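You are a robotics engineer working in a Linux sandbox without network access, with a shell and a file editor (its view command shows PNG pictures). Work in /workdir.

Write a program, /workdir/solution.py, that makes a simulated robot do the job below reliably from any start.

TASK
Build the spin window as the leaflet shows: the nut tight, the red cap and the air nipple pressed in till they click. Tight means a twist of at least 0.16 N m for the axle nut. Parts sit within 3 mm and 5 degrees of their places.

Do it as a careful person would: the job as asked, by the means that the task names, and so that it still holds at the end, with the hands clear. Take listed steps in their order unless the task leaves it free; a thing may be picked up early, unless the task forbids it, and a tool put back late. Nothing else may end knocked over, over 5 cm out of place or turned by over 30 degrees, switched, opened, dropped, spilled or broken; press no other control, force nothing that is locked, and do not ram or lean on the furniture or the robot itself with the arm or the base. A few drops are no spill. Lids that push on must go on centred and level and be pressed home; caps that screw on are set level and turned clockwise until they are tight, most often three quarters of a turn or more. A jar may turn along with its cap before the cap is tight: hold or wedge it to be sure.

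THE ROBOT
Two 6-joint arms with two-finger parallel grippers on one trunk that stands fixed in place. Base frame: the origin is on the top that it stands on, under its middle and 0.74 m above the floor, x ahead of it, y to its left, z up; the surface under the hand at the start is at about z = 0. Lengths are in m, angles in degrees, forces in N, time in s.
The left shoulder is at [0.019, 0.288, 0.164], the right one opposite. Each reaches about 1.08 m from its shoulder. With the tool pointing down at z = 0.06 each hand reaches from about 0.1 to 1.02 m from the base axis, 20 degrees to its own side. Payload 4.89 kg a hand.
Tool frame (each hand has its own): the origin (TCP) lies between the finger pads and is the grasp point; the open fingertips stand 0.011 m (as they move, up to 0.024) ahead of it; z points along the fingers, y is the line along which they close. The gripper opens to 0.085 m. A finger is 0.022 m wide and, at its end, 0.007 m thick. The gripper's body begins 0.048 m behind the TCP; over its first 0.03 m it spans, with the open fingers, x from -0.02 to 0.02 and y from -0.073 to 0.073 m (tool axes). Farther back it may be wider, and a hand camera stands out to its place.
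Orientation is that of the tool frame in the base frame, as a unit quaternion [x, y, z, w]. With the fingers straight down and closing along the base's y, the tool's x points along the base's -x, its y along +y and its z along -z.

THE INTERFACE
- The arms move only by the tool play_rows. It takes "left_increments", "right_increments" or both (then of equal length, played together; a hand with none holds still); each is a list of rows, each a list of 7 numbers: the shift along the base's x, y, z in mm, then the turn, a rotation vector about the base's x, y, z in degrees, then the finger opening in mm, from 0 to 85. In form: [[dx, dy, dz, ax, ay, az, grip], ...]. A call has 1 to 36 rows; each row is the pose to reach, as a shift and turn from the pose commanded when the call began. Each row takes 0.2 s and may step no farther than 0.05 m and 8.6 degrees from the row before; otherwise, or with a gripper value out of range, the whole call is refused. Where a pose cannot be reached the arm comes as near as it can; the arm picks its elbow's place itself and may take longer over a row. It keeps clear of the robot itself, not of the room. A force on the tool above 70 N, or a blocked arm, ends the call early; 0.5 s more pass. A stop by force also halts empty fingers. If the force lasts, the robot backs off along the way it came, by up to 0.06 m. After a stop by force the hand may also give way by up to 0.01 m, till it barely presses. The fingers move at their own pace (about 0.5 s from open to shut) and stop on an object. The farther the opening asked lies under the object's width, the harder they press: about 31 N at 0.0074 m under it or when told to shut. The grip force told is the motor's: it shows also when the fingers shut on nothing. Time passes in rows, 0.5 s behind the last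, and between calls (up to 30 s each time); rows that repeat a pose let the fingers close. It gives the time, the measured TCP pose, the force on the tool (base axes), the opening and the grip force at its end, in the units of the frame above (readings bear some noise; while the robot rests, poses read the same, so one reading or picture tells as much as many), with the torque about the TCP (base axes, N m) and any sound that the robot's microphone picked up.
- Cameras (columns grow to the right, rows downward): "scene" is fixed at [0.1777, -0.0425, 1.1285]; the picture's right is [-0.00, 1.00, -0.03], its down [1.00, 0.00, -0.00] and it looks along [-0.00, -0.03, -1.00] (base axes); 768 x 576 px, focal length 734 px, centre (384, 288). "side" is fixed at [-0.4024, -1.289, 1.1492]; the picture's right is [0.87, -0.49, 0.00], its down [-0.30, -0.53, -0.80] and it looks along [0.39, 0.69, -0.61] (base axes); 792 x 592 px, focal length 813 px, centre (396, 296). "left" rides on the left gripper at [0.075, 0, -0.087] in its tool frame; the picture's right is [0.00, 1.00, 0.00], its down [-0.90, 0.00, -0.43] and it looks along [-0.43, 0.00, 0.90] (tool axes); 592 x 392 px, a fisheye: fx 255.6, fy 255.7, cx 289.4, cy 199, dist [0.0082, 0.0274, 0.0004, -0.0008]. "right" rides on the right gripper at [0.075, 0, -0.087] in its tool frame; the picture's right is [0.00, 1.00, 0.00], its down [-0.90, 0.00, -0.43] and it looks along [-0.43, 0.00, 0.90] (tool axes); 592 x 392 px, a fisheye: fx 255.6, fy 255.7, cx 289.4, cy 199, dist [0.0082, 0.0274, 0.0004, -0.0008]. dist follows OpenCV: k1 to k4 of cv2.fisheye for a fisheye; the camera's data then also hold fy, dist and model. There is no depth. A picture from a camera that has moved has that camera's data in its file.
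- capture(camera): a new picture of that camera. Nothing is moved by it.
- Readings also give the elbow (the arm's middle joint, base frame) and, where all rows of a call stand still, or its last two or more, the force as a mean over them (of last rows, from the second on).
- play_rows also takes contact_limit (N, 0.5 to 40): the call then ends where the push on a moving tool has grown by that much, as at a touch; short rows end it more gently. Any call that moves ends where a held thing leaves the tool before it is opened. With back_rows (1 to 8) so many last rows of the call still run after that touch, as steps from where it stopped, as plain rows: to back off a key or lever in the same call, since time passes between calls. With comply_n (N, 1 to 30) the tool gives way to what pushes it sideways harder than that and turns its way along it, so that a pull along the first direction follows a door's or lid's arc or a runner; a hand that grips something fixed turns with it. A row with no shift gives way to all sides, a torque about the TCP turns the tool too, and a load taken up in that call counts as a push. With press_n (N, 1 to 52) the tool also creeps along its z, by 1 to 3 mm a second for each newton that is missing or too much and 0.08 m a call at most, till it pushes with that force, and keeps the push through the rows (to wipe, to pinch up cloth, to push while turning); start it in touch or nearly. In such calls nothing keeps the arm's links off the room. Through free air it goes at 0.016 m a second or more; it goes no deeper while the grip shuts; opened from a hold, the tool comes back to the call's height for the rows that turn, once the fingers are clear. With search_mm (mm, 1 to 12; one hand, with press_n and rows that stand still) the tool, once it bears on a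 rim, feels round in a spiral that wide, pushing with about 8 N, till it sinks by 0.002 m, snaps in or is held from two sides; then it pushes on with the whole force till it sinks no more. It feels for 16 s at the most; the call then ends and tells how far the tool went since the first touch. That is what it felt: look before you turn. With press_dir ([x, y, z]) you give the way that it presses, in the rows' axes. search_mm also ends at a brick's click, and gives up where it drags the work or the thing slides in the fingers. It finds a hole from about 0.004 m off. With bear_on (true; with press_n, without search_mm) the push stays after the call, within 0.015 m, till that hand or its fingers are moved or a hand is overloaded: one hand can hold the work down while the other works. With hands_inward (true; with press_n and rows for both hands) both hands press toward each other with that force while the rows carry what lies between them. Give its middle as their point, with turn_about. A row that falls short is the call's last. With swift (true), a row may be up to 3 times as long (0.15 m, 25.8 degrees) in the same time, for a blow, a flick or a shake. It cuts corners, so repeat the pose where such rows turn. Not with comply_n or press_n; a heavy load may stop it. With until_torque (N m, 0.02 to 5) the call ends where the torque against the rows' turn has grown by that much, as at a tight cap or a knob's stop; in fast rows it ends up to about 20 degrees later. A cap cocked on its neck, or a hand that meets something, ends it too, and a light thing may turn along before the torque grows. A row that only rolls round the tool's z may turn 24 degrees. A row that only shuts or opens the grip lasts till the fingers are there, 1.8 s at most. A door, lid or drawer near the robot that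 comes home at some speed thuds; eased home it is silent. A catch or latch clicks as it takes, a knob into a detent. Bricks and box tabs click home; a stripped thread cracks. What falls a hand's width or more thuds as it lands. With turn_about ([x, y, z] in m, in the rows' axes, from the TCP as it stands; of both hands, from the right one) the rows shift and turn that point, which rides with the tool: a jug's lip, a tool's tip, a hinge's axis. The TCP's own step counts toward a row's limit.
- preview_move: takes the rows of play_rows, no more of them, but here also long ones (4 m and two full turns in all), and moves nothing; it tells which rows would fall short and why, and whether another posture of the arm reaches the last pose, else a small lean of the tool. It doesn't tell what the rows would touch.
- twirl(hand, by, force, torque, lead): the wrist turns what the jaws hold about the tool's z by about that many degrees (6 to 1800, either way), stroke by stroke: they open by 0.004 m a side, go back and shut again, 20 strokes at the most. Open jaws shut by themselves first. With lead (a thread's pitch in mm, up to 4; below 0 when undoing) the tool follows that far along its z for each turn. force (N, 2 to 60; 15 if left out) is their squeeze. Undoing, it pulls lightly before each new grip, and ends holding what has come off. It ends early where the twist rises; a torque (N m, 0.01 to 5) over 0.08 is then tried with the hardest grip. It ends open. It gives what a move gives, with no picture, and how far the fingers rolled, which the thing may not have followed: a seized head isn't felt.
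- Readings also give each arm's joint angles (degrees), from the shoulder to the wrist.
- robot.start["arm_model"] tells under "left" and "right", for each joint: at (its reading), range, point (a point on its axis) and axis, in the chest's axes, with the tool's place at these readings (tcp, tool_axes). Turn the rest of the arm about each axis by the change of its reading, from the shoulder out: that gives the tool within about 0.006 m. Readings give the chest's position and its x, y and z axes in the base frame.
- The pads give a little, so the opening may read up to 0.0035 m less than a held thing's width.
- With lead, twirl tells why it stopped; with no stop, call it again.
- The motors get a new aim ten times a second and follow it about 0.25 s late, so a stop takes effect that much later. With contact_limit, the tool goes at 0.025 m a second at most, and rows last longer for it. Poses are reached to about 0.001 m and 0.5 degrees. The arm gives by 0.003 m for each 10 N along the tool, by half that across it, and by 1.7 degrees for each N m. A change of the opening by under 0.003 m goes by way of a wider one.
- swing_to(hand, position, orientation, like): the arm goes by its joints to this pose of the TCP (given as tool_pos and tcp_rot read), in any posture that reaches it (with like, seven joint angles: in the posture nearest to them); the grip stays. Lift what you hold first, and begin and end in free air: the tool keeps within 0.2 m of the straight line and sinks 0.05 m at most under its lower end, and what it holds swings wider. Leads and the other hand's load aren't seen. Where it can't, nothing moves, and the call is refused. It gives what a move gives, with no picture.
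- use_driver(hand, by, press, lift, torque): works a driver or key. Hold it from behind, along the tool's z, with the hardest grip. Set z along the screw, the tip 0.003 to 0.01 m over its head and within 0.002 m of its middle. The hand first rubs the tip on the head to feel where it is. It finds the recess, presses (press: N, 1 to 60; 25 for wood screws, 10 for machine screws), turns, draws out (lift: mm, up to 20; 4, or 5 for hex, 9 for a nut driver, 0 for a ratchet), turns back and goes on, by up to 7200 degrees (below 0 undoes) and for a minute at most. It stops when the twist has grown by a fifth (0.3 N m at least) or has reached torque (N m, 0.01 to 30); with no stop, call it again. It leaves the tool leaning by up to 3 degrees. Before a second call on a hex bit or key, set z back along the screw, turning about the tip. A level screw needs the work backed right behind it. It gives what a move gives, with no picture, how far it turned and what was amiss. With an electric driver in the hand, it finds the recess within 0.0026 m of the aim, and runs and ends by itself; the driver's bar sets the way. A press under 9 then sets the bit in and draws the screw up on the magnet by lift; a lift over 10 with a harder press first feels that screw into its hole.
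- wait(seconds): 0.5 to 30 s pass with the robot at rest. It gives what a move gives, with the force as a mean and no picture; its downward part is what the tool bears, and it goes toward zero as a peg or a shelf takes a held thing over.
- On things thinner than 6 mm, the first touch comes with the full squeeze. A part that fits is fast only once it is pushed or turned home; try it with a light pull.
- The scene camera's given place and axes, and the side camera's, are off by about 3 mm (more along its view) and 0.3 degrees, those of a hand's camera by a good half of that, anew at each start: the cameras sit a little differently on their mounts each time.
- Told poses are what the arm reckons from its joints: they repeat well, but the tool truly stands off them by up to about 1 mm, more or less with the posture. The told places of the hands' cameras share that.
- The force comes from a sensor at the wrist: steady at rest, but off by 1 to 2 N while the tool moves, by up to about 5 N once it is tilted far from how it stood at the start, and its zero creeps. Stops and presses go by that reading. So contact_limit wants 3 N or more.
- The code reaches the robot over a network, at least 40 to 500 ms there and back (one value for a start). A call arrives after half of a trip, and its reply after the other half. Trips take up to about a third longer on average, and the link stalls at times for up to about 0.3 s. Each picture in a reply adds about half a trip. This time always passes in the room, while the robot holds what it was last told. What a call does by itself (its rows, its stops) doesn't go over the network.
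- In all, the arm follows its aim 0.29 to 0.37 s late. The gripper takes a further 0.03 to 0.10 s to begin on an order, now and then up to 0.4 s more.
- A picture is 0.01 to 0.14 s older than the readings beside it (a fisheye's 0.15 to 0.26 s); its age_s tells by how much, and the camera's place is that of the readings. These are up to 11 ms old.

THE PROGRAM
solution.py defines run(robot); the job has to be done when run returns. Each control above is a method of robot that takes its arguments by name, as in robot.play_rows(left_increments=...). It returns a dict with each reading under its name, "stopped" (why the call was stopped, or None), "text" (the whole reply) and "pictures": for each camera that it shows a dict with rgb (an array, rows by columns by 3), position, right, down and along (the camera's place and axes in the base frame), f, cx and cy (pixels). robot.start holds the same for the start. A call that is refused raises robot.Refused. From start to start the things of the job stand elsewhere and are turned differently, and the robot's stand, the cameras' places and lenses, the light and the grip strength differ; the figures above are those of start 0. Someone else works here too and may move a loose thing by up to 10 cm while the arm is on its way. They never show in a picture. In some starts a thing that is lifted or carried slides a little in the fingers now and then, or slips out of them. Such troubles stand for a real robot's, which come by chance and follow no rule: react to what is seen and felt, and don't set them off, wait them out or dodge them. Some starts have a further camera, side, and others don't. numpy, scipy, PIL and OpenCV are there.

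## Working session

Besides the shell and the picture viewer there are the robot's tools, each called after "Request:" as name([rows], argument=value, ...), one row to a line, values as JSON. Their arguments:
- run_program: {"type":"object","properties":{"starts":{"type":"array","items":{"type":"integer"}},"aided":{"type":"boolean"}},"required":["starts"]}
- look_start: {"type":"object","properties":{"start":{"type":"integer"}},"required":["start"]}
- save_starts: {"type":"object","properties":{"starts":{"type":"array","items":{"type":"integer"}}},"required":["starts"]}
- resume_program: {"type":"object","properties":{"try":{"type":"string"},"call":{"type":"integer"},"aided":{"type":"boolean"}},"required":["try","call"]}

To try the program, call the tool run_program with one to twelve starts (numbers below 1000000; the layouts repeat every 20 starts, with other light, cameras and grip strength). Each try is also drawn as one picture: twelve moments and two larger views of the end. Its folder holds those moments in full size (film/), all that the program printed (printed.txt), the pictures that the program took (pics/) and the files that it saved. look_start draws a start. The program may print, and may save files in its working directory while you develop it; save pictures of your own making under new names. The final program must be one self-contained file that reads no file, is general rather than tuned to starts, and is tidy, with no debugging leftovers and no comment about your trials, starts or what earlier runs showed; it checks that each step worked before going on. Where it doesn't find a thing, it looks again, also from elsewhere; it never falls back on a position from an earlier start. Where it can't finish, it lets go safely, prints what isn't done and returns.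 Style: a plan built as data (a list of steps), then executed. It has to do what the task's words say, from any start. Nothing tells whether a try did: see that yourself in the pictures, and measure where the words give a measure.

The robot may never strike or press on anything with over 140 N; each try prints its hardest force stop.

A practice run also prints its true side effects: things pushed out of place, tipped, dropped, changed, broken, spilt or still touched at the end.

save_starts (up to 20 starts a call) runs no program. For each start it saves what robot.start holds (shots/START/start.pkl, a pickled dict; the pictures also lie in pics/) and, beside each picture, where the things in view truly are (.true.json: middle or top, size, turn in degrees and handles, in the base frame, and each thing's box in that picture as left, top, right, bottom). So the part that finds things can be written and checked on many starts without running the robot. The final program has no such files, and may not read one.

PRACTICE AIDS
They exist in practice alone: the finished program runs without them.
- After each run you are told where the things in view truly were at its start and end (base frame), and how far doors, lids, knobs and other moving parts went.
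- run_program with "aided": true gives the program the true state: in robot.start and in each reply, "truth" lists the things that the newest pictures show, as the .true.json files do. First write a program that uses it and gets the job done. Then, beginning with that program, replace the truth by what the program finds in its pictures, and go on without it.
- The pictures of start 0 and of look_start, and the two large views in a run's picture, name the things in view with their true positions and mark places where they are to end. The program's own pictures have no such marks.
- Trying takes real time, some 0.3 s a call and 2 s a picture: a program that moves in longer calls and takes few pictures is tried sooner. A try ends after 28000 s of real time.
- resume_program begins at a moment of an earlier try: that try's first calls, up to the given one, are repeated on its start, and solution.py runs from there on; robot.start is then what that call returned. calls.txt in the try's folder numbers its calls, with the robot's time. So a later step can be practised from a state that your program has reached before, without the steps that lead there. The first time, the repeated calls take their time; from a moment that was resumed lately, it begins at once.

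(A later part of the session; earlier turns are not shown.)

```bash
cd /workdir; cat src/a_head.py src/b_shapes.py
```

```text
"""Builds the spin window: finds each part with the hand cameras and fits it as the leaflet shows.

Lengths are in metres and angles in degrees, unless a name or a comment says millimetres.
"""
import re
from collections import namedtuple
from dataclasses import dataclass
from functools import cached_property, partial
from itertools import islice, product
from typing import Callable

import cv2
import numpy as np
from scipy import ndimage
from scipy.spatial.transform import Rotation

MM = 0.001
UP = np.array([0.0, 0.0, 1.0])


class Failure(Exception):
    """The job cannot be finished."""


class Setback(Failure):
    """An action did not have its effect; the step can be tried again."""


class Relapse(Failure):
    """A part that was fitted has come off again; the plan has to go back a step."""


def persist(action, attempts, trouble=Setback):
    """Does the action, and begins it anew after this kind of trouble, so many times at the most."""
    for _ in range(attempts - 1):
        try:
            return action()
        except trouble as reason:
            print(f"Trying again, as {reason}.")
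    return action()


# ---------------------------------------------------------------- geometry

def turn(vector):
    return Rotation.from_rotvec(vector, degrees=True).as_matrix()


def heading(angle):
    angle = np.radians(angle)
    return np.stack([np.cos(angle), np.sin(angle), np.zeros_like(angle)], -1)


def bearing(vector):
    return np.degrees(np.arctan2(vector[1], vector[0]))


def wrap(angle):
    return (angle + 180) % 360 - 180


def length(vector):
    return np.sqrt(np.einsum("...k,...k", vector, vector))


def unit(vector):
    return vector / (length(vector)[..., None] + 1e-12)


def swing(source, target):
    """The shortest rotation vector that takes one direction to another."""
    normal = np.cross(source, target)
    return unit(normal) * np.degrees(np.arctan2(length(normal), np.dot(source, target)))


def tilted(axis):
    """The base's axes, swung so that z runs along this axis."""
    return turn(swing(UP, unit(axis + [1e-6, 0, 0])))


def at_height(point, z):
    return np.array([point[0], point[1], z])


def level_distance(points, other):
    return length((points - other)[..., :2])


def box_points(*ranges):
    """Three points along each range, in all their combinations."""
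    return np.stack(np.meshgrid(*(np.unique(np.linspace(*ends, 3)) for ends in ranges)), -1).reshape(-1, 3)


# ---------------------------------------------------------------- the robot's build

HANDS = ("left", "right")
OTHER = {"left": "right", "right": "left"}
INWARD = {"left": -1, "right": 1}
DOWN = np.diag([-1.0, 1.0, -1.0])
CAMERA_PLACE = np.array([0.075, 0.0, -0.087])
CAMERA_AXES = unit(np.array([[0.0, 1.0, 0.0], [-0.903, 0.0, -0.43], [-0.43, 0.0, 0.903]])).T
WRIST_BEHIND_TOOL = 0.242
WRIST_BESIDE_ARM = 0.127
WRIST_LINK = 0.1
OPEN = 0.085


def fingertip(gap):
    """How far the fingertips stand ahead of the TCP at this opening."""
    return np.sqrt(0.05715 ** 2 - (gap / 2 - 0.00575) ** 2) - 0.0326


@dataclass
class Pose:
    """A place and three axes (the columns), of a tool or of a part."""
    place: np.ndarray
    axes: np.ndarray

    @staticmethod
    def down(place, yaw):
        return Pose(np.array(place, float), turn(UP * yaw) @ DOWN)

    @staticmethod
    def of(numbers):
        """From place, lean (two numbers) and yaw."""
        return Pose(numbers[:3], turn([*numbers[3:5], 0]) @ turn(UP * numbers[5]) @ DOWN)

    @property
    def lean(self):
        return swing(-UP, self.axes[:, 2])

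    @property
    def yaw(self):
        return bearing(-turn(-self.lean) @ self.axes[:, 0])

    def shifted(self, shift):
        return Pose(self.place + shift, self.axes)

    def raised(self, height):
        """Lifted to this height, unless it is higher."""
        return self.shifted(UP * max(0.0, height - self.place[2]))

    def backed(self, distance):
        return self.shifted(-distance * self.axes[:, 2])

    def to_base(self, points):
        return self.place + np.asarray(points) @ self.axes.T

    def to_own(self, points):
        return (np.asarray(points) - self.place) @ self.axes

    def carrying(self, other):
        """The pose in the base frame of something given in this frame."""
        return Pose(self.to_base(other.place), self.axes @ other.axes)

    def seeing(self, other):
        """The pose in this frame of something given in the base frame."""
        return Pose(self.to_own(other.place), self.axes.T @ other.axes)


# ---------------------------------------------------------------- the shapes of the parts

def circle(radius, z, spacing, centre=(0.0, 0.0)):
    """Points on a level circle, with their tangents."""
    count = max(12, int(2 * np.pi * radius / spacing))
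    angles = (np.arange(count) + 0.5) * 360 / count
    return radius * heading(angles) + [*centre, z], heading(angles + 90)


def line(start, end, spacing):
    """Points on a straight line, with their tangents."""
    count = int(length(end - start) / spacing)
    shares = (np.arange(count)[:, None] + 0.5) / max(count, 1)
    return start + shares * (end - start), np.tile(unit(end - start), (count, 1))


def joined(pieces):
    return tuple(np.concatenate(column) for column in zip(*pieces))


# A thing's colour, the least share of its picture that has it, the least match of its outline,
# and, where the outline is the same either way up, the colour that only its underside has.
Looks = namedtuple("Looks", "colour share match underside", defaults=[None])


class Turned:
    """A round part. Its own z runs up its axis from the middle of its foot.

    section: the corners (radius, height) of its cross-section in millimetres; a third entry
    marks a corner that does not show as an edge.
    """
    CELL = 0.25 * MM

    def __init__(self, name, looks, section):
        self.name, self.looks = name, looks
        self.corners = np.array([corner[:2] for corner in section]) * MM
        self.edges = self.corners[[len(corner) == 2 for corner in section]]
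        self.radius, self.height = self.corners.max(0)
        self.middle = UP * self.height / 2
        self.size = np.hypot(self.radius, self.height / 2)
        self.rims = np.concatenate([circle(radius, z, 0.01)[0] for radius, z in self.corners])
        cells = np.round(self.corners / self.CELL).astype(np.int32)
        solid = cv2.fillPoly(np.zeros(cells.max(0)[::-1] + [5, 3], np.uint8), [cells + [0, 2]], 1)
        self.solid = cv2.erode(solid, np.ones((3, 3))) > 0
        self.tops = (solid.T * (np.arange(len(solid)) - 2)).max(1) * self.CELL

    def hides(self, points, eye):
        """Which of the points this part hides from the eye (all in its own frame)."""
        ways = unit(eye - points)
        nearest = np.sum((self.middle - points) * ways, -1)
        steps = np.maximum(nearest[:, None] + np.arange(-self.size, self.size, 1.5 * MM), 0.7 * MM)
        x, y, z = (points.T[..., None] + steps * ways.T[..., None]) / self.CELL
        cells = (z + 2.5).astype(int), (np.sqrt(x * x + y * y) + 0.5).astype(int)
        return self.solid.take(np.ravel_multi_index(cells, self.solid.shape, mode="clip")).any(1)

    def outline(self, eye, spacing):
        """Points and tangents of the edges that the eye can see."""
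        pieces = [circle(radius, z, spacing) for radius, z in self.edges]
        for (r0, z0), (r1, z1) in zip(self.corners, self.corners[1:]):
            if z1 > z0:
                share = (r0 + (r1 - r0) * (eye[2] - z0) / (z1 - z0)) / (length(eye[:2]) + 1e-9)
                for side in (-1, 1) if abs(share) < 0.9 else ():
                    out = heading(bearing(eye) + side * np.degrees(np.arccos(share)))
                    slant = length(np.cross(unit(eye), UP))
                    pieces.append(line(r0 * out + z0 * UP, r1 * out + z1 * UP, spacing / slant))
        points, tangents = joined(pieces)
        seen = ~self.hides(points, eye)
        return points[seen], tangents[seen]

    def surface(self, eye):
        """Points spread evenly over the part's picture."""
        toward = unit(eye - self.middle)
        across = turn(swing(UP, toward))[:, :2]
        steps = np.linspace(-self.size, self.size, 25)
        points = self.middle + np.stack(np.meshgrid(steps, steps), -1).reshape(-1, 2) @ across.T
        return points[self.hides(points + unit(points - eye) * self.size * 2, eye)]

    def lowest(self, axis):
        """The height of the part's lowest point over the middle of its foot."""
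        return np.min(self.corners @ [-length(axis[:2]), axis[2]])

    def skyline(self, points, margin):
        cells = int(margin / self.CELL) + 1
        tops = ndimage.maximum_filter1d(np.pad(self.tops, (0, cells)), 2 * cells + 1)
        return tops.take(np.round(length(points[:, :2]) / self.CELL).astype(int), mode="clip")


FLOOR = 0.012
SOFT = "soft"
STATOR = Turned("motor stator", Looks("motor", 0.4, 0.36, underside="green"), [
    (12.6, 0), (22.7, 0), (22.2, 12.4), (14.8, 12.4, SOFT), (14.8, 14), (12.8, 14)])
BEARING = Turned("ball bearing", Looks("seal", 0.18, 0.55), [
    (6.4, 0.4), (8.5, 0), (11.5, 0), (13.8, 0.2), (13.8, 7.8), (11.5, 8), (8.5, 8), (6.4, 7.6)])
SPACER = Turned("bearing spacer", Looks("brass", 0.25, 0.48), [
    (6.4, 0.2), (8.7, 0), (8.8, 11.9), (6.4, 11.7)])
ROTOR = Turned("rotor", Looks("blue", 0.2, 0.48), [
    (23.5, 0), (27.4, 0), (27.4, 17), (21, 20.3), (21, 45.9), (16, 45.9), (16, 52.5, SOFT), (14.6, 54.8),
    (10.7, 54.8), (10.7, 43, SOFT), (14.2, 43, SOFT), (14.2, 17), (23.5, 15, SOFT)])
DISC = Turned("glass disc", Looks("glass", 0.15, 0.52), [
    (16.7, 0), (22, 0), (22, 1.2, SOFT), (53, 1.2), (53.3, 5.8), (22, 5.3), (21.8, 14.8), (16.7, 13.8)])
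NUT = Turned("axle nut", Looks("steel", 0.4, 0.47), [
    (4.2, 0), (8.7, 0), (8.7, 19.5), (14.2, 19.5), (14.2, 31.5), (4, 31.5)])
CAP = Turned("hub cap", Looks("red", 0.55, 0.55), [
    (0, 11, SOFT), (15.5, 11, SOFT), (15.5, 0), (17.9, 0), (17.9, 13), (10, 16.8, SOFT), (0, 18, SOFT)])
RING = Turned("guard ring", Looks("black", 0.45, 0.58), [
    (62.5, 0, SOFT), (66.8, 0), (67, 22.2), (61, 24, SOFT), (55.7, 22.6), (55, 8.5), (62.5, 8.5, SOFT)])
NIPPLE = Turned("air nipple", Looks("brass", 0.3, 0.28), [
    (0, 0, SOFT), (3.9, 0), (3.9, 14, SOFT), (7.4, 14), (7.3, 25.5), (4.7, 25.6, SOFT), (4.7, 31.5, SOFT),
    (3.4, 32, SOFT), (3.4, 35, SOFT), (4.7, 35.5, SOFT), (4.7, 40.5, SOFT), (4.1, 41.8), (2.1, 41.8),
    (2.1, 37, SOFT), (0, 37, SOFT)])
REVERSIBLE = (BEARING, SPACER)
WIDE = (DISC, RING)
CUP = Turned("cup", Looks("white", 0.4, 0.4), [(56, 12, SOFT), (61.9, 12, SOFT), (61.9, 48.9), (56, 48.9)])
AXLE = Turned("axle", None, [(0, 12), (12, 12), (12, 28), (6, 28), (6, 55), (4, 55), (4, 72), (0, 72)])
ARM_FOOT = Turned("arm's foot", None, [(0, 0), (90, 0), (90, 250), (0, 250)])


class Box:
    """A box on the bench, given by the middle of its top and half its length and width."""

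    def __init__(self, middle, half):
        self.middle, self.half = np.array(middle), np.array([*half, 0.0])
        self.corners = self.middle + np.array([[1, 1, 0], [-1, 1, 0], [-1, -1, 0], [1, -1, 0]]) * self.half
        self.size = length(self.half)

    def skyline(self, points, margin):
        return self.middle[2] * (abs(points - self.middle) < self.half + margin)[:, :2].all(1)

    def hides(self, points, eye):
        rise = (self.middle[2] - points[:, 2]) / (eye[2] - points[:, 2])
        return (0.01 < rise) & (rise < 1) & (self.skyline(points + rise[:, None] * (eye - points), 0.6 * MM) > 0)


class Housing:
    """The housing. Its origin lies under the axle, and its x runs toward the air port."""
    name, looks = "window housing", Looks("white", 0.3, 0.6)
    plate = Box((0.020, 0.0, 0.0105), (0.0945, 0.0695))
    port = Box((0.094, 0.0, 0.0336), (0.0159, 0.0158))
    holes = Box((0.020, 0.0, 0.0121), (0.084, 0.058)).corners
    middle, size, radius = plate.middle, plate.size, 0.07

    def hides(self, points, eye):
        return CUP.hides(points, eye) | AXLE.hides(points, eye) | self.port.hides(points, eye)

    def outline(self, eye, spacing):
        pieces = [circle(radius, z, 2 * spacing) for radius, z in CUP.edges]
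        pieces.append(circle(0.004, self.port.middle[2], spacing / 2, self.port.middle[:2]))
        pieces += [circle(0.0035, hole[2], spacing / 2, hole[:2]) for hole in self.holes]
        for box in (self.plate, self.port):
            pieces += [line(*ends, 3 * spacing) for ends in zip(box.corners, np.roll(box.corners, -1, 0))]
        points, tangents = joined(pieces)
        seen = ~self.hides(points, eye)
        return points[seen], tangents[seen]

    def surface(self, eye):
        steps = np.linspace(-0.9, 0.9, 15)
        return self.middle + np.stack(np.meshgrid(steps, steps, 0), -1).reshape(-1, 3) * self.plate.half

    def skyline(self, points, margin):
        floor = FLOOR * (self.plate.skyline(points, margin) > 0)
        return np.max([floor, *(piece.skyline(points, margin) for piece in (self.port, CUP, AXLE))], 0)


HOUSING = Housing()


@dataclass
class Thing:
    """A shape at a pose; match tells how well the pictures bore that out, and extent at how many points."""
    shape: object
    pose: Pose
    match: float = 0.0
    extent: int = 0

    @staticmethod
    def resting(shape, middle, axis, ground):
        """The part with its middle over this point and its lowest point on the ground."""
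        foot = at_height(middle - axis * shape.height / 2, ground - shape.lowest(axis))
        return Thing(shape, Pose(foot, tilted(axis)))

    @property
    def foot(self):
        return self.pose.place

    @property
    def axis(self):
        return self.pose.axes[:, 2]

    @property
    def middle(self):
        return self.pose.to_base(self.shape.middle)

    @property
    def tilt(self):
        return np.degrees(np.arccos(np.clip(self.axis[2], -1, 1)))

    @property
    def bottom(self):
        return self.foot[2] + self.shape.lowest(self.axis)

    @property
    def top(self):
        return self.foot[2] - self.shape.lowest(-self.axis)

    def is_at(self, other):
        return self.shape is other.shape and length(self.middle - other.middle) < 0.006

    def moved(self, shift, vector=(0, 0, 0)):
        """Shifted, and turned about its middle."""
        axes = turn(vector) @ self.pose.axes
        return Thing(self.shape, Pose(self.middle + shift - axes @ self.shape.middle, axes))

    def hides(self, points, eye):
        return self.shape.hides(self.pose.to_own(points), self.pose.to_own(eye))

    def skyline(self, points, margin):
        """How high the thing stands at these points, or within the margin of them."""
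        if self.tilt > 3:
            return self.top * (level_distance(points, self.middle) < self.shape.size + margin)
        tops = self.shape.skyline(self.pose.to_own(points), margin)
        return (tops + self.foot[2]) * (tops > 0)


ORIGIN = Pose(np.zeros(3), np.eye(3))
CAMERA_STAND = [Thing(Box((-0.01, 0.0, 0.103), (0.086, 0.028)), ORIGIN), Thing(Box(UP, (0.02, 0.02)), ORIGIN)]
```

```bash
cd /workdir; cat src/e_bench.py src/f_pick.py
```

```text
# ---------------------------------------------------------------- knowing the bench

SWEEPS = {"right": [(0.35, -0.60), (0.35, -0.46), (0.30, -0.32), (0.38, -0.12), (0.28, 0.05), (0.18, -0.16)],
          "left": [(0.33, 0.54), (0.33, 0.40), (0.36, 0.26), (0.38, 0.08), (0.18, 0.0), (0.18, 0.18)]}
SWEEP_HEIGHT = 0.21
TRAVEL_HEIGHT = 0.14
MIDDLE = np.array([0.28, 0.0, 0.0])
FALLEN = 45
TILTS = (5, 12, 25, 40, 60, 78, 90, 102, 125, 145, 165, 180)
PLAINEST_FIRST = (RING, DISC, ROTOR, CAP, BEARING, SPACER, STATOR, NUT, NIPPLE)


def skyline(things, points, margin):
    return np.max([thing.skyline(points, margin) for thing in things], 0)


class Bench:
    """Works with one hand at a time, and keeps track of where the things are.

    fixtures: the parts fitted so far, and seat: where the next one goes, both in the housing's frame;
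    loose: the parts that wait; mirages: where the next part seemed to be, but the fingers found nothing.
    """

    def __init__(self, robot):
        self.robot, self.arms = robot, Arms(robot)
        self.hand = "right"
        self.mounts = {hand: Pose(CAMERA_PLACE, CAMERA_AXES) for hand in HANDS}
        self.overview = []
        self.furniture = CAMERA_STAND + [Thing(ARM_FOOT, ORIGIN.shifted(base)) for base in self.arms.base.values()]
        self.relief = None
        self.housing = None
        self.fixtures = []
        self.loose = []
        self.seat = (0, 0, FLOOR)
        self.mirages = []

    @property
    def tool(self):
        return self.arms.pose(self.hand)

    @property
    def built(self):
        return riding(self.housing, self.fixtures)

    @property
    def work(self):
        return [self.housing, *self.built]

    @property
    def things(self):
        return [*self.furniture, *self.work, *self.loose]

    @property
    def obstacles(self):
        return [self.relief, *self.things]

    def use(self, hand):
        self.arms.take_turn(hand)
        self.hand = hand

    def is_clear(self, pose):
        """Whether the hand and the wrist keep off the big things at the back."""
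        if self.relief is None:
            return True
        hand, wrist = pose.to_base(hand_points(OPEN / 2)), self.arms.wrist_joints(self.hand, pose)
        return (np.all(hand[:, 2] > self.relief.skyline(hand, 0.01) - 0.02)
                and np.all(wrist[:, 2] > self.relief.skyline(wrist, 0.07) + 0.065))

    def way_to(self, poses, height):
        """The way to the first of the poses, if the arm can also go on through the others."""
        if not all(self.arms.in_range(self.hand, pose) for pose in poses):
            return None
        way = self.arms.route(self.hand, self.tool, poses[0], height)
        whole = [*way, *poses[1:]]
        return way if all(map(self.is_clear, whole[1:])) and self.arms.can_follow(self.hand, whole) else None

    def go(self, pose, height=TRAVEL_HEIGHT):
        """Goes to the pose if there is a way; tells whether there was."""
        way = self.way_to([pose], height)
        if way:
            self.arms.move(self.hand, *way)
        return bool(way)

    def look(self):
        self.arms.rest()
        picture = self.robot.capture(camera=self.hand)["pictures"][self.hand]
        return View(picture, self.tool.place, self.arms.gap(self.hand), self.mounts[self.hand])

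    def look_round(self, place, height=TRAVEL_HEIGHT):
        """Views of a place from three sides; where the hand cannot get over it, from nearer the middle."""
        views = []
        for yaw in INWARD[self.hand] * np.array([100.0, 10.0, -70.0]):
            over = Pose.down(at_height(place + 0.02 * heading(yaw), height), yaw)
            inward = unit(at_height(MIDDLE - place, 0))
            if any(self.go(self.arms.in_free_air(self.hand, over.shifted(inward * shift))) for shift in (0, 0.05)):
                views.append(self.look())
        return views

    def sweep(self, hand, yaw=90):
        """Views of the hand's half of the bench."""
        self.use(hand)
        self.arms.grip(hand, OPEN)
        poses = [Pose.down((*place, SWEEP_HEIGHT), yaw * INWARD[hand]) for place in SWEEPS[hand]]
        return [self.look() for pose in poses if self.go(pose, SWEEP_HEIGHT)]

    def calibrate(self, views):
        """Finds the housing, and from near by how the camera sits on this hand; tells whether that worked."""
        for _ in range(3):
            housing = find_housing(views, [])
            views = self.look_round(housing.foot) if housing else []
            self.housing = calibrated(housing, views) if len(views) > 1 else None
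            if self.housing:
                return True
        return False

    def survey(self, shapes):
        """Looks the whole bench over, and notes where the parts of these shapes stand, the nearest first."""
        self.arms.stand_back()
        for hand in ("right", "left"):
            sweeps = (self.sweep(hand, yaw) for yaw in (90, 30, 60, 120))
            views = next(filter(self.calibrate, sweeps), None)
            if not views:
                raise Setback("the housing was not found")
            self.overview += views
        self.relief = Relief(self.overview)
        for shape in sorted(shapes, key=PLAINEST_FIRST.index):
            self.loose += islice(self.sightings(shape, self.overview, steepest=20), 1)
        self.loose.sort(key=lambda part: level_distance(part.middle, self.housing.middle))

    def measure_housing(self, view, screens=()):
        """Notes where the housing stands now; gives how far that is from where it was thought."""
        before, screens = self.housing, [*self.built, *screens]
        housing = fitted(slid(before, [view], 0.003, screens), [view], ON_BENCH, screens)
        if not is_shown(housing, [view], screens):
            housing = (find_housing([view], self.fixtures)
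                       or find_housing(self.look_round(before.foot, SWEEP_HEIGHT), self.fixtures))
        if housing is None:
            raise Setback("the housing was not found")
        self.housing = housing
        return length(housing.pose.to_base(HOUSING.holes) - before.pose.to_base(HOUSING.holes)).max()

    def grounds(self, place):
        """The heights on which a part could rest at about this place, the likeliest first."""
        points = np.r_[[place], place + box_points((-0.012, 0.012), (-0.012, 0.012), (0, 0))]
        heights = skyline(self.work, points, 0)
        on_bench = [BOARD, PEDESTAL] if heights.min() == 0 else []
        over_seat = level_distance(self.housing.pose.to_base(self.seat), place) < 0.02
        on_its_way = self.seat[2] + np.arange(0, 0.05, 0.004) if over_seat else []
        return list(dict.fromkeys(np.round([*heights, *on_bench, *on_its_way], 3)))

    def is_taken(self, place):
        """Whether something else is known to stand there."""
        by_parts = [level_distance(place, part.middle) < min(part.shape.radius + 0.004, 0.03) for part in self.loose]
        return any(by_parts) or self.relief.skyline(place[None], 0)[0] > 0.02

    def could_be(self, part):
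        """Whether a part could rest so: neither in the air, nor inside the work, nor where another one is."""
        points = part.pose.to_base(part.shape.rims)
        floats = np.all(points[:, 2] > np.maximum(skyline(self.things, points, 0.004), PEDESTAL) + 0.005)
        off_seat = part.foot - self.housing.pose.to_base(self.seat)
        goes_in = length(off_seat[:2]) < 0.003 and off_seat[2] > -0.003 and part.tilt < 20
        buried = not goes_in and np.mean(points[:, 2] < skyline(self.work, points, 0) - 0.004) > 0.12
        fitted_one, mirage = any(map(part.is_at, self.built)), sum(map(part.is_at, self.mirages)) > 1
        return not (floats or buried or fitted_one or mirage or self.is_taken(part.middle))

    def recognise(self, shape, place, views, steepest=180, leniency=1.0):
        """The part as the views show it near the place, or None."""
        views = nearest_views(views, place, 4)
        near = [thing for thing in self.things if level_distance(thing.middle, place) < thing.shape.size + 0.05]
        tilts = [tilt for tilt in TILTS if tilt <= min(steepest, 90 if shape in REVERSIBLE else 180)]
        parts = readings(shape, place, views, tilts, self.grounds(place), near, leniency) if views else []
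        return next(filter(self.could_be, parts), None)

    def sightings(self, shape, views, steepest=180, leniency=1.0):
        """The parts of this shape that the views seem to show, the surest first: on the bench, then on the work."""
        deck = skyline(self.work, self.housing.pose.to_base([(0.04, 0, 0)]), 0)[0]
        for ground in (BOARD, max(deck, 0.04)):
            places = [place for place in hints(shape, shape.looks.colour, views, ground) if not self.is_taken(place)
                      and (ground == BOARD or self.housing.skyline(place[None], 0.01)[0])]
            parts = [self.recognise(shape, place, views, steepest, leniency) for place in places[:6]]
            yield from leading(filter(None, parts), 2)

    def search(self, shape, views=()):
        """Looks for a part: in these views, then round the work, and then all over the bench."""
        tours = [lambda: views, lambda: self.look_round(self.housing.middle, SWEEP_HEIGHT)]
        tours += [partial(self.sweep, hand, yaw) for yaw in (90, 20) for hand in (self.hand, OTHER[self.hand])]
        for tour in tours:
            for sighting in self.sightings(shape, tour(), leniency=0.8):
                part = self.recognise(shape, sighting.middle, self.look_round(sighting.middle))
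                if part:
                    return part
        raise Failure(f"the {shape.name} was not found")


# ---------------------------------------------------------------- picking parts up and putting them down

# How a part is held: its width there, the fingertips' height over its foot, how far off its axis,
# and another grip if it needs one when it lies upside down.
Grip = namedtuple("Grip", "width tip aside upturned", defaults=[0.0, None])
# The tool round a part, the part's width there, the opening on the way in, and whether the part keeps its pose.
Grasp = namedtuple("Grasp", "pose width opening exact")
SLACK = 0.016
SQUEEZE = 0.008
BITE = 0.005
SPOTS = [np.array([x, y, 0.0]) for x in np.arange(0.14, 0.35, 0.025) for y in np.arange(-0.25, 0.26, 0.025)]


def lowest_tip(pose, gap):
    return pose.to_base(np.concatenate(gripper_boxes(gap)[:2]))[:, 2].min()


def off_ground(part, pose, gap):
    """The tool lifted, if need be, so that its fingertips clear what the part rests on."""
    return pose.shifted(UP * max(0.0, max(part.bottom, 0.0) + MM - lowest_tip(pose, gap)))


def exact_grasp(part, grip, yaw, slant=0.0):
    """The tool across the part, turned by yaw about the part's axis and by slant about the closing line."""
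    upturned = part.tilt > 135
    grip = grip.upturned if upturned and grip.upturned else grip
    axes = tilted(-part.axis if upturned else part.axis) @ turn(UP * yaw) @ DOWN @ turn([0, slant + 180 * upturned, 0])
    height = grip.tip + BITE * (1 + abs(np.sin(np.radians(2 * slant))))
    pose = Pose(part.foot + height * part.axis + grip.aside * axes[:, 1], axes).backed(fingertip(grip.width) - BITE)
    return Grasp(off_ground(part, pose, grip.width), grip.width, grip.width + SLACK, True)


def pinch(part, yaw, slant, along):
    """The tool round the part however that lies, and shifted along the pads: to fetch it out of a tight place."""
    axes = turn(UP * yaw) @ DOWN @ turn([0, slant, 0])
    across = (part.pose.to_base(part.shape.rims) - part.middle) @ axes[:, 1]
    width = min(np.ptp(across), OPEN)
    pose = Pose(part.middle + axes @ [along, across.max() - width / 2, BITE - fingertip(width)], axes)
    return Grasp(off_ground(part, pose, width), width, width + 0.006, False)


def best_rest(slant):
    """The least tilt at which a part held at this slant can be put down; the camera limits the lean."""
    return next(tilt for tilt in (0, 90, -90, 180) if -35 <= wrap(slant - tilt) <= 72)


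class Picker(Bench):
    """Adds picking up and putting down.

    part: the part being worked on, as it was last seen; held: that part in the tool's frame, if held;
    grasp: how it was taken; foiled: the grasps at which the fingers did not get hold of it.
    """
    part = held = grasp = foiled = None

    @property
    def carried(self):
        return Thing(self.held.shape, self.tool.carrying(self.held.pose))

    @property
    def lean(self):
        """How far the hand has to lean to stand the held part up, or to bring it a quarter turn nearer to that."""
        x, _, z = self.held.axis if self.grasp.exact else self.grasp.pose.axes[2]
        slant = np.degrees(np.arctan2(x, -z))
        return wrap(slant - best_rest(slant))

    def can_stand_up(self, lean):
        """Whether the held part gets upright with the hand leaning no more than this."""
        return self.grasp.exact and abs(self.lean) <= lean and (turn([0, self.lean, 0]) @ self.held.axis)[2] < -0.9

    def hover(self, grasp):
        """The tool drawn back from the grasp till the fingertips are well over the part and the work beside it."""
        top = max(self.part.top, skyline(self.work, grasp.pose.place[None], 0.03)[0])
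        return grasp.pose.backed((top + 0.016 - lowest_tip(grasp.pose, 0.02)) / -grasp.pose.axes[2, 2])

    def crowding(self, points, views):
        """A measure of how many of the points lie in known things, or where the views show no bare bench."""
        hits = points[:, 2] < skyline(self.obstacles, points, MM) - 1.5 * MM
        close = points[:, 2] < skyline(self.obstacles, points, 0.005)
        bare = [view.shows(points) * view.calm(points)
                * (view.paint("wood", points) + view.paint("board", points) * (points[:, 2] > BOARD)) for view in views]
        doubt = (1 - np.max(bare, 0)) * np.interp(points[:, 2], [0.03, 0.08, 0.15], [1.0, 0.1, 0.0])
        return 150 * hits.any() + 15 * hits.sum() + 5 * close.sum() + doubt.sum()

    def grasps(self, hand, grip):
        """The ways to grasp the part that are in the hand's range, with the work that each leaves, the least first."""
        part, turns = self.part, np.arange(0.0, 360, 15)
        plumb = {part.tilt, -part.tilt} if part.tilt > FALLEN else {0.0}
        slants = [wrap(angle + lean) for angle in plumb for lean in (0, -17, 17, -33, 33)]
        works = {}
        for angle, yaw in zip(np.radians(turns), bearing(part.axis) + turns):
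            for slant in slants:
                askew, rest = abs(np.sin(angle)) * length(part.axis[:2]), best_rest(slant)
                aim = partial(exact_grasp, grip=grip, yaw=yaw, slant=slant)
                works[aim] = 2.5 * min(abs(slant), 33) + abs(rest) + abs(wrap(slant - rest)) / 2 + 60 * askew
            for slant, along in product((0, -10, 10), (0, -4, 4, -7, 7, -9, 9)):
                askew = abs(np.sin(2 * angle)) * length(part.axis[:2])
                aim = partial(pinch, yaw=yaw, slant=slant, along=along * MM)
                works[aim] = 110 + part.tilt + abs(slant) + along ** 2 + 3 * askew * part.shape.height / MM
        for aim in sorted(works, key=works.get):
            grasp = aim(part)
            if grasp.opening <= OPEN and length(grasp.pose.lean) < 36 and self.arms.in_range(hand, grasp.pose):
                yield aim, works[aim]

    def ranked_hands(self, grip):
        def cost(hand):
            remoteness = length(self.part.middle - self.arms.base[hand]) + 0.35 * (hand != self.hand)
            return next((work for _, work in self.grasps(hand, grip)), 999) + 30 * remoteness

        return sorted(HANDS, key=cost)

    def ranked_grasps(self, grip, views):
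        """The ways for the working hand to grasp the part, the roomiest and handiest first."""
        views, costs = nearest_views(views + self.overview, self.part.middle, 6), {}
        for aim, work in self.grasps(self.hand, grip):
            if work > min(costs.values(), default=work) + 100:
                break
            pose, _, opening, _ = aim(self.part)
            costs[aim] = (work + self.crowding(pose.to_base(hand_points(opening)), views)
                          + abs(wrap(pose.yaw - 20 * INWARD[self.hand])) / 25
                          + sum(60 * (pose.axes[:, 1] @ grasp.pose.axes[:, 1]) ** 2 for grasp in self.foiled))
        return sorted(costs, key=costs.get)

    def update_part(self, views):
        """Notes how the part stands in the views; if it is no longer there, finds where it went."""
        if self.housing.skyline(self.part.middle[None], 0.01)[0]:
            self.housing = find_housing(views, self.fixtures) or self.housing
        seen = self.recognise(self.part.shape, self.part.middle, views)
        if seen and seen.shape in REVERSIBLE and seen.axis @ self.part.axis < -0.8:
            seen = seen.moved(0, 180 * seen.pose.axes[:, 0])
        self.part = seen or self.search(self.part.shape, views)
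        if not seen:
            raise Setback(f"the {self.part.shape.name} was found elsewhere")

    def holds(self):
        return self.arms.gap(self.hand) > self.arms.opening[self.hand] + 0.002

    def check_hold(self):
        if not self.holds() or self.grasp.exact and abs(self.arms.gap(self.hand) - self.grasp.width) > 0.004:
            raise Setback(f"the {self.part.shape.name} is not in the fingers")

    def pick(self, grip, views):
        """Picks the part up, after a last look from just over it; tells whether the hand could get there."""
        for aim in self.ranked_grasps(grip, views)[:60]:
            before, grasp = self.part, aim(self.part)
            lifted = self.arms.within_reach(self.hand, grasp.pose.raised(TRAVEL_HEIGHT))
            way = self.way_to([self.hover(grasp), grasp.pose, lifted], TRAVEL_HEIGHT)
            if way:
                self.arms.grip(self.hand, grasp.width + SLACK)
                self.arms.move(self.hand, *way)
                views = [*views, self.look()]
                self.update_part(views)
                if length(self.part.axis - before.axis) > 0.3:
                    return len(views) < 7 and self.pick(grip, views)
                self.take(aim(self.part))
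                return True
        return False

    def reach_round(self, grasp):
        """Feels the fingers down round the part; if they land on something, once more with less room.

        Gives the grasp, which is a mere pinch where they stop short but still reach the part.
        """
        self.arms.move(self.hand, self.hover(grasp).backed(-0.008))
        if self.arms.feel(self.hand, grasp.pose) and length(self.tool.place - grasp.pose.place) > 2.5 * MM:
            self.arms.move(self.hand, self.tool.backed(0.002))
            self.arms.grip(self.hand, grasp.width + 0.003)
            self.arms.feel(self.hand, grasp.pose)
        if length(self.tool.place - grasp.pose.place) < 2.5 * MM:
            return grasp
        self.foiled.append(grasp)
        if len(self.foiled) > 1 and lowest_tip(self.tool, grasp.width) < self.part.top - BITE:
            return grasp._replace(exact=False)
        self.arms.move(self.hand, self.hover(grasp), step=0.012)
        raise Setback(f"the fingers met something beside the {self.part.shape.name}")

    def shut_on(self, part, grasp, squeeze=SQUEEZE):
        self.arms.grip(self.hand, (grasp.width - squeeze) * grasp.exact)
        self.held, self.grasp = Thing(part.shape, self.tool.seeing(part.pose)), grasp

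    def take(self, grasp):
        grasp = self.reach_round(grasp)
        self.shut_on(self.part, grasp)
        if not self.holds():
            self.mirages.append(self.part)
            self.foiled.append(grasp)
        self.check_hold()
        way_out = self.part.axis if grasp.exact and self.part.tilt < FALLEN else UP
        self.arms.move(self.hand, self.arms.within_reach(self.hand, self.tool.shifted(0.025 * way_out)), step=0.012)
        self.check_hold()

    def measure_held(self, view):
        """Notes how the part sits in the fingers now: as before, slid down, or, if that is plain, swivelled too."""
        part, axes = self.carried, view.tool.axes
        lever = part.middle - view.tool.backed(BITE - fingertip(view.gap)).place

        def slipped(angle, play):
            guess = part.moved(turn(angle * axes[:, 1]) @ lever - lever, angle * axes[:, 1])
            return fitted(slid(guess, [view], 0.014, ways=[UP]), [view], (0.15, 0.5, 3, 0.5, play, 0.5), axes=axes)

        firm, sunk = fitted(part, [view], (2, 0.5, 0.15, 0.2, 0.2, 0.2), axes=axes), slipped(0, 0.2)
        swivelled = best([slipped(angle, 2) for angle in range(-25, 26, 5)])
        self.dev_held(part, firm, sunk, swivelled, view)  # dev
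        part = (firm, sunk, swivelled)[np.argmax([firm.match + 0.02, sunk.match, 0.8 * swivelled.match])]
        if not is_shown(part, [view], leniency=0.6):
            raise Setback(f"the {part.shape.name} is not seen in the fingers")
        self.held = Thing(part.shape, view.tool.seeing(part.pose))

    def release(self):
        """Opens the fingers a little, and draws them straight up off the part."""
        self.part, self.held = self.carried, None
        self.arms.grip(self.hand, self.arms.gap(self.hand) + 0.008)
        clear = self.tool.raised(max(self.part.top + 0.05, 0.11))
        self.arms.move(self.hand, self.arms.within_reach(self.hand, clear), step=0.02)

    def resting_poses(self):
        """Poses of the tool that set the held part on the bench, those with most room to take it again first."""
        shape, gap, lean = self.held.shape, self.arms.gap(self.hand), self.lean
        hand, by_its_top = hand_points(gap + SLACK), Grip(gap, 0.8 * shape.height)
        under_joint = box_points((-0.04, 0.04), (-0.04, 0.04), (-0.055, -0.055))
        room = np.concatenate([circle(radius, MM + BOARD * (radius > shape.size + 0.012), 0.01)[0]
                               for radius in np.linspace(0, shape.size + 0.04, 7)])

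        def pose_at(spot, yaw):
            axes = turn(UP * yaw * INWARD[self.hand]) @ DOWN @ turn([0, lean, 0])
            return Pose(Thing.resting(shape, spot, axes @ self.held.axis, 0).foot - axes @ self.held.foot, axes)

        def cost(pose):
            part = Thing(shape, pose.carrying(self.held.pose))
            again = exact_grasp(part, by_its_top, bearing(-part.axis), 57).pose if part.tilt > FALLEN else pose
            wrist = [joint + under_joint for joint in self.arms.wrist_joints(self.hand, pose)]
            points = np.concatenate([at_height(part.middle, 0) + room, pose.to_base(hand), again.to_base(hand), *wrist])
            effort = 50 * level_distance(pose.place, self.tool.place) + abs(wrap(pose.yaw - self.tool.yaw)) / 25
            return self.crowding(points, self.overview) + effort + 50 * (not self.arms.in_range(self.hand, again))

        spots = [spot for spot in SPOTS if self.arms.in_range(self.hand, Pose.down(spot - 0.05 * UP, 0))]
        poses = [pose_at(spot, yaw) for spot, yaw in product(spots, (135, 90, 45, 0, -80))]
        return sorted((pose for pose in poses if self.arms.in_range(self.hand, pose) and self.is_clear(pose)), key=cost)

    def put_down(self):
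        """Sets the held part down in the open, upright if the hand can lean that far, or else where it was."""
        for pose in [*self.resting_poses()[:100], self.grasp.pose]:
            way = self.way_to([pose.shifted(0.025 * UP), pose], TRAVEL_HEIGHT + 0.02)
            if way:
                self.arms.move(self.hand, *way, step=0.03)
                break
        self.arms.feel(self.hand, self.tool.shifted(-(self.carried.bottom + 0.004) * UP), step=0.003)
        self.release()
```

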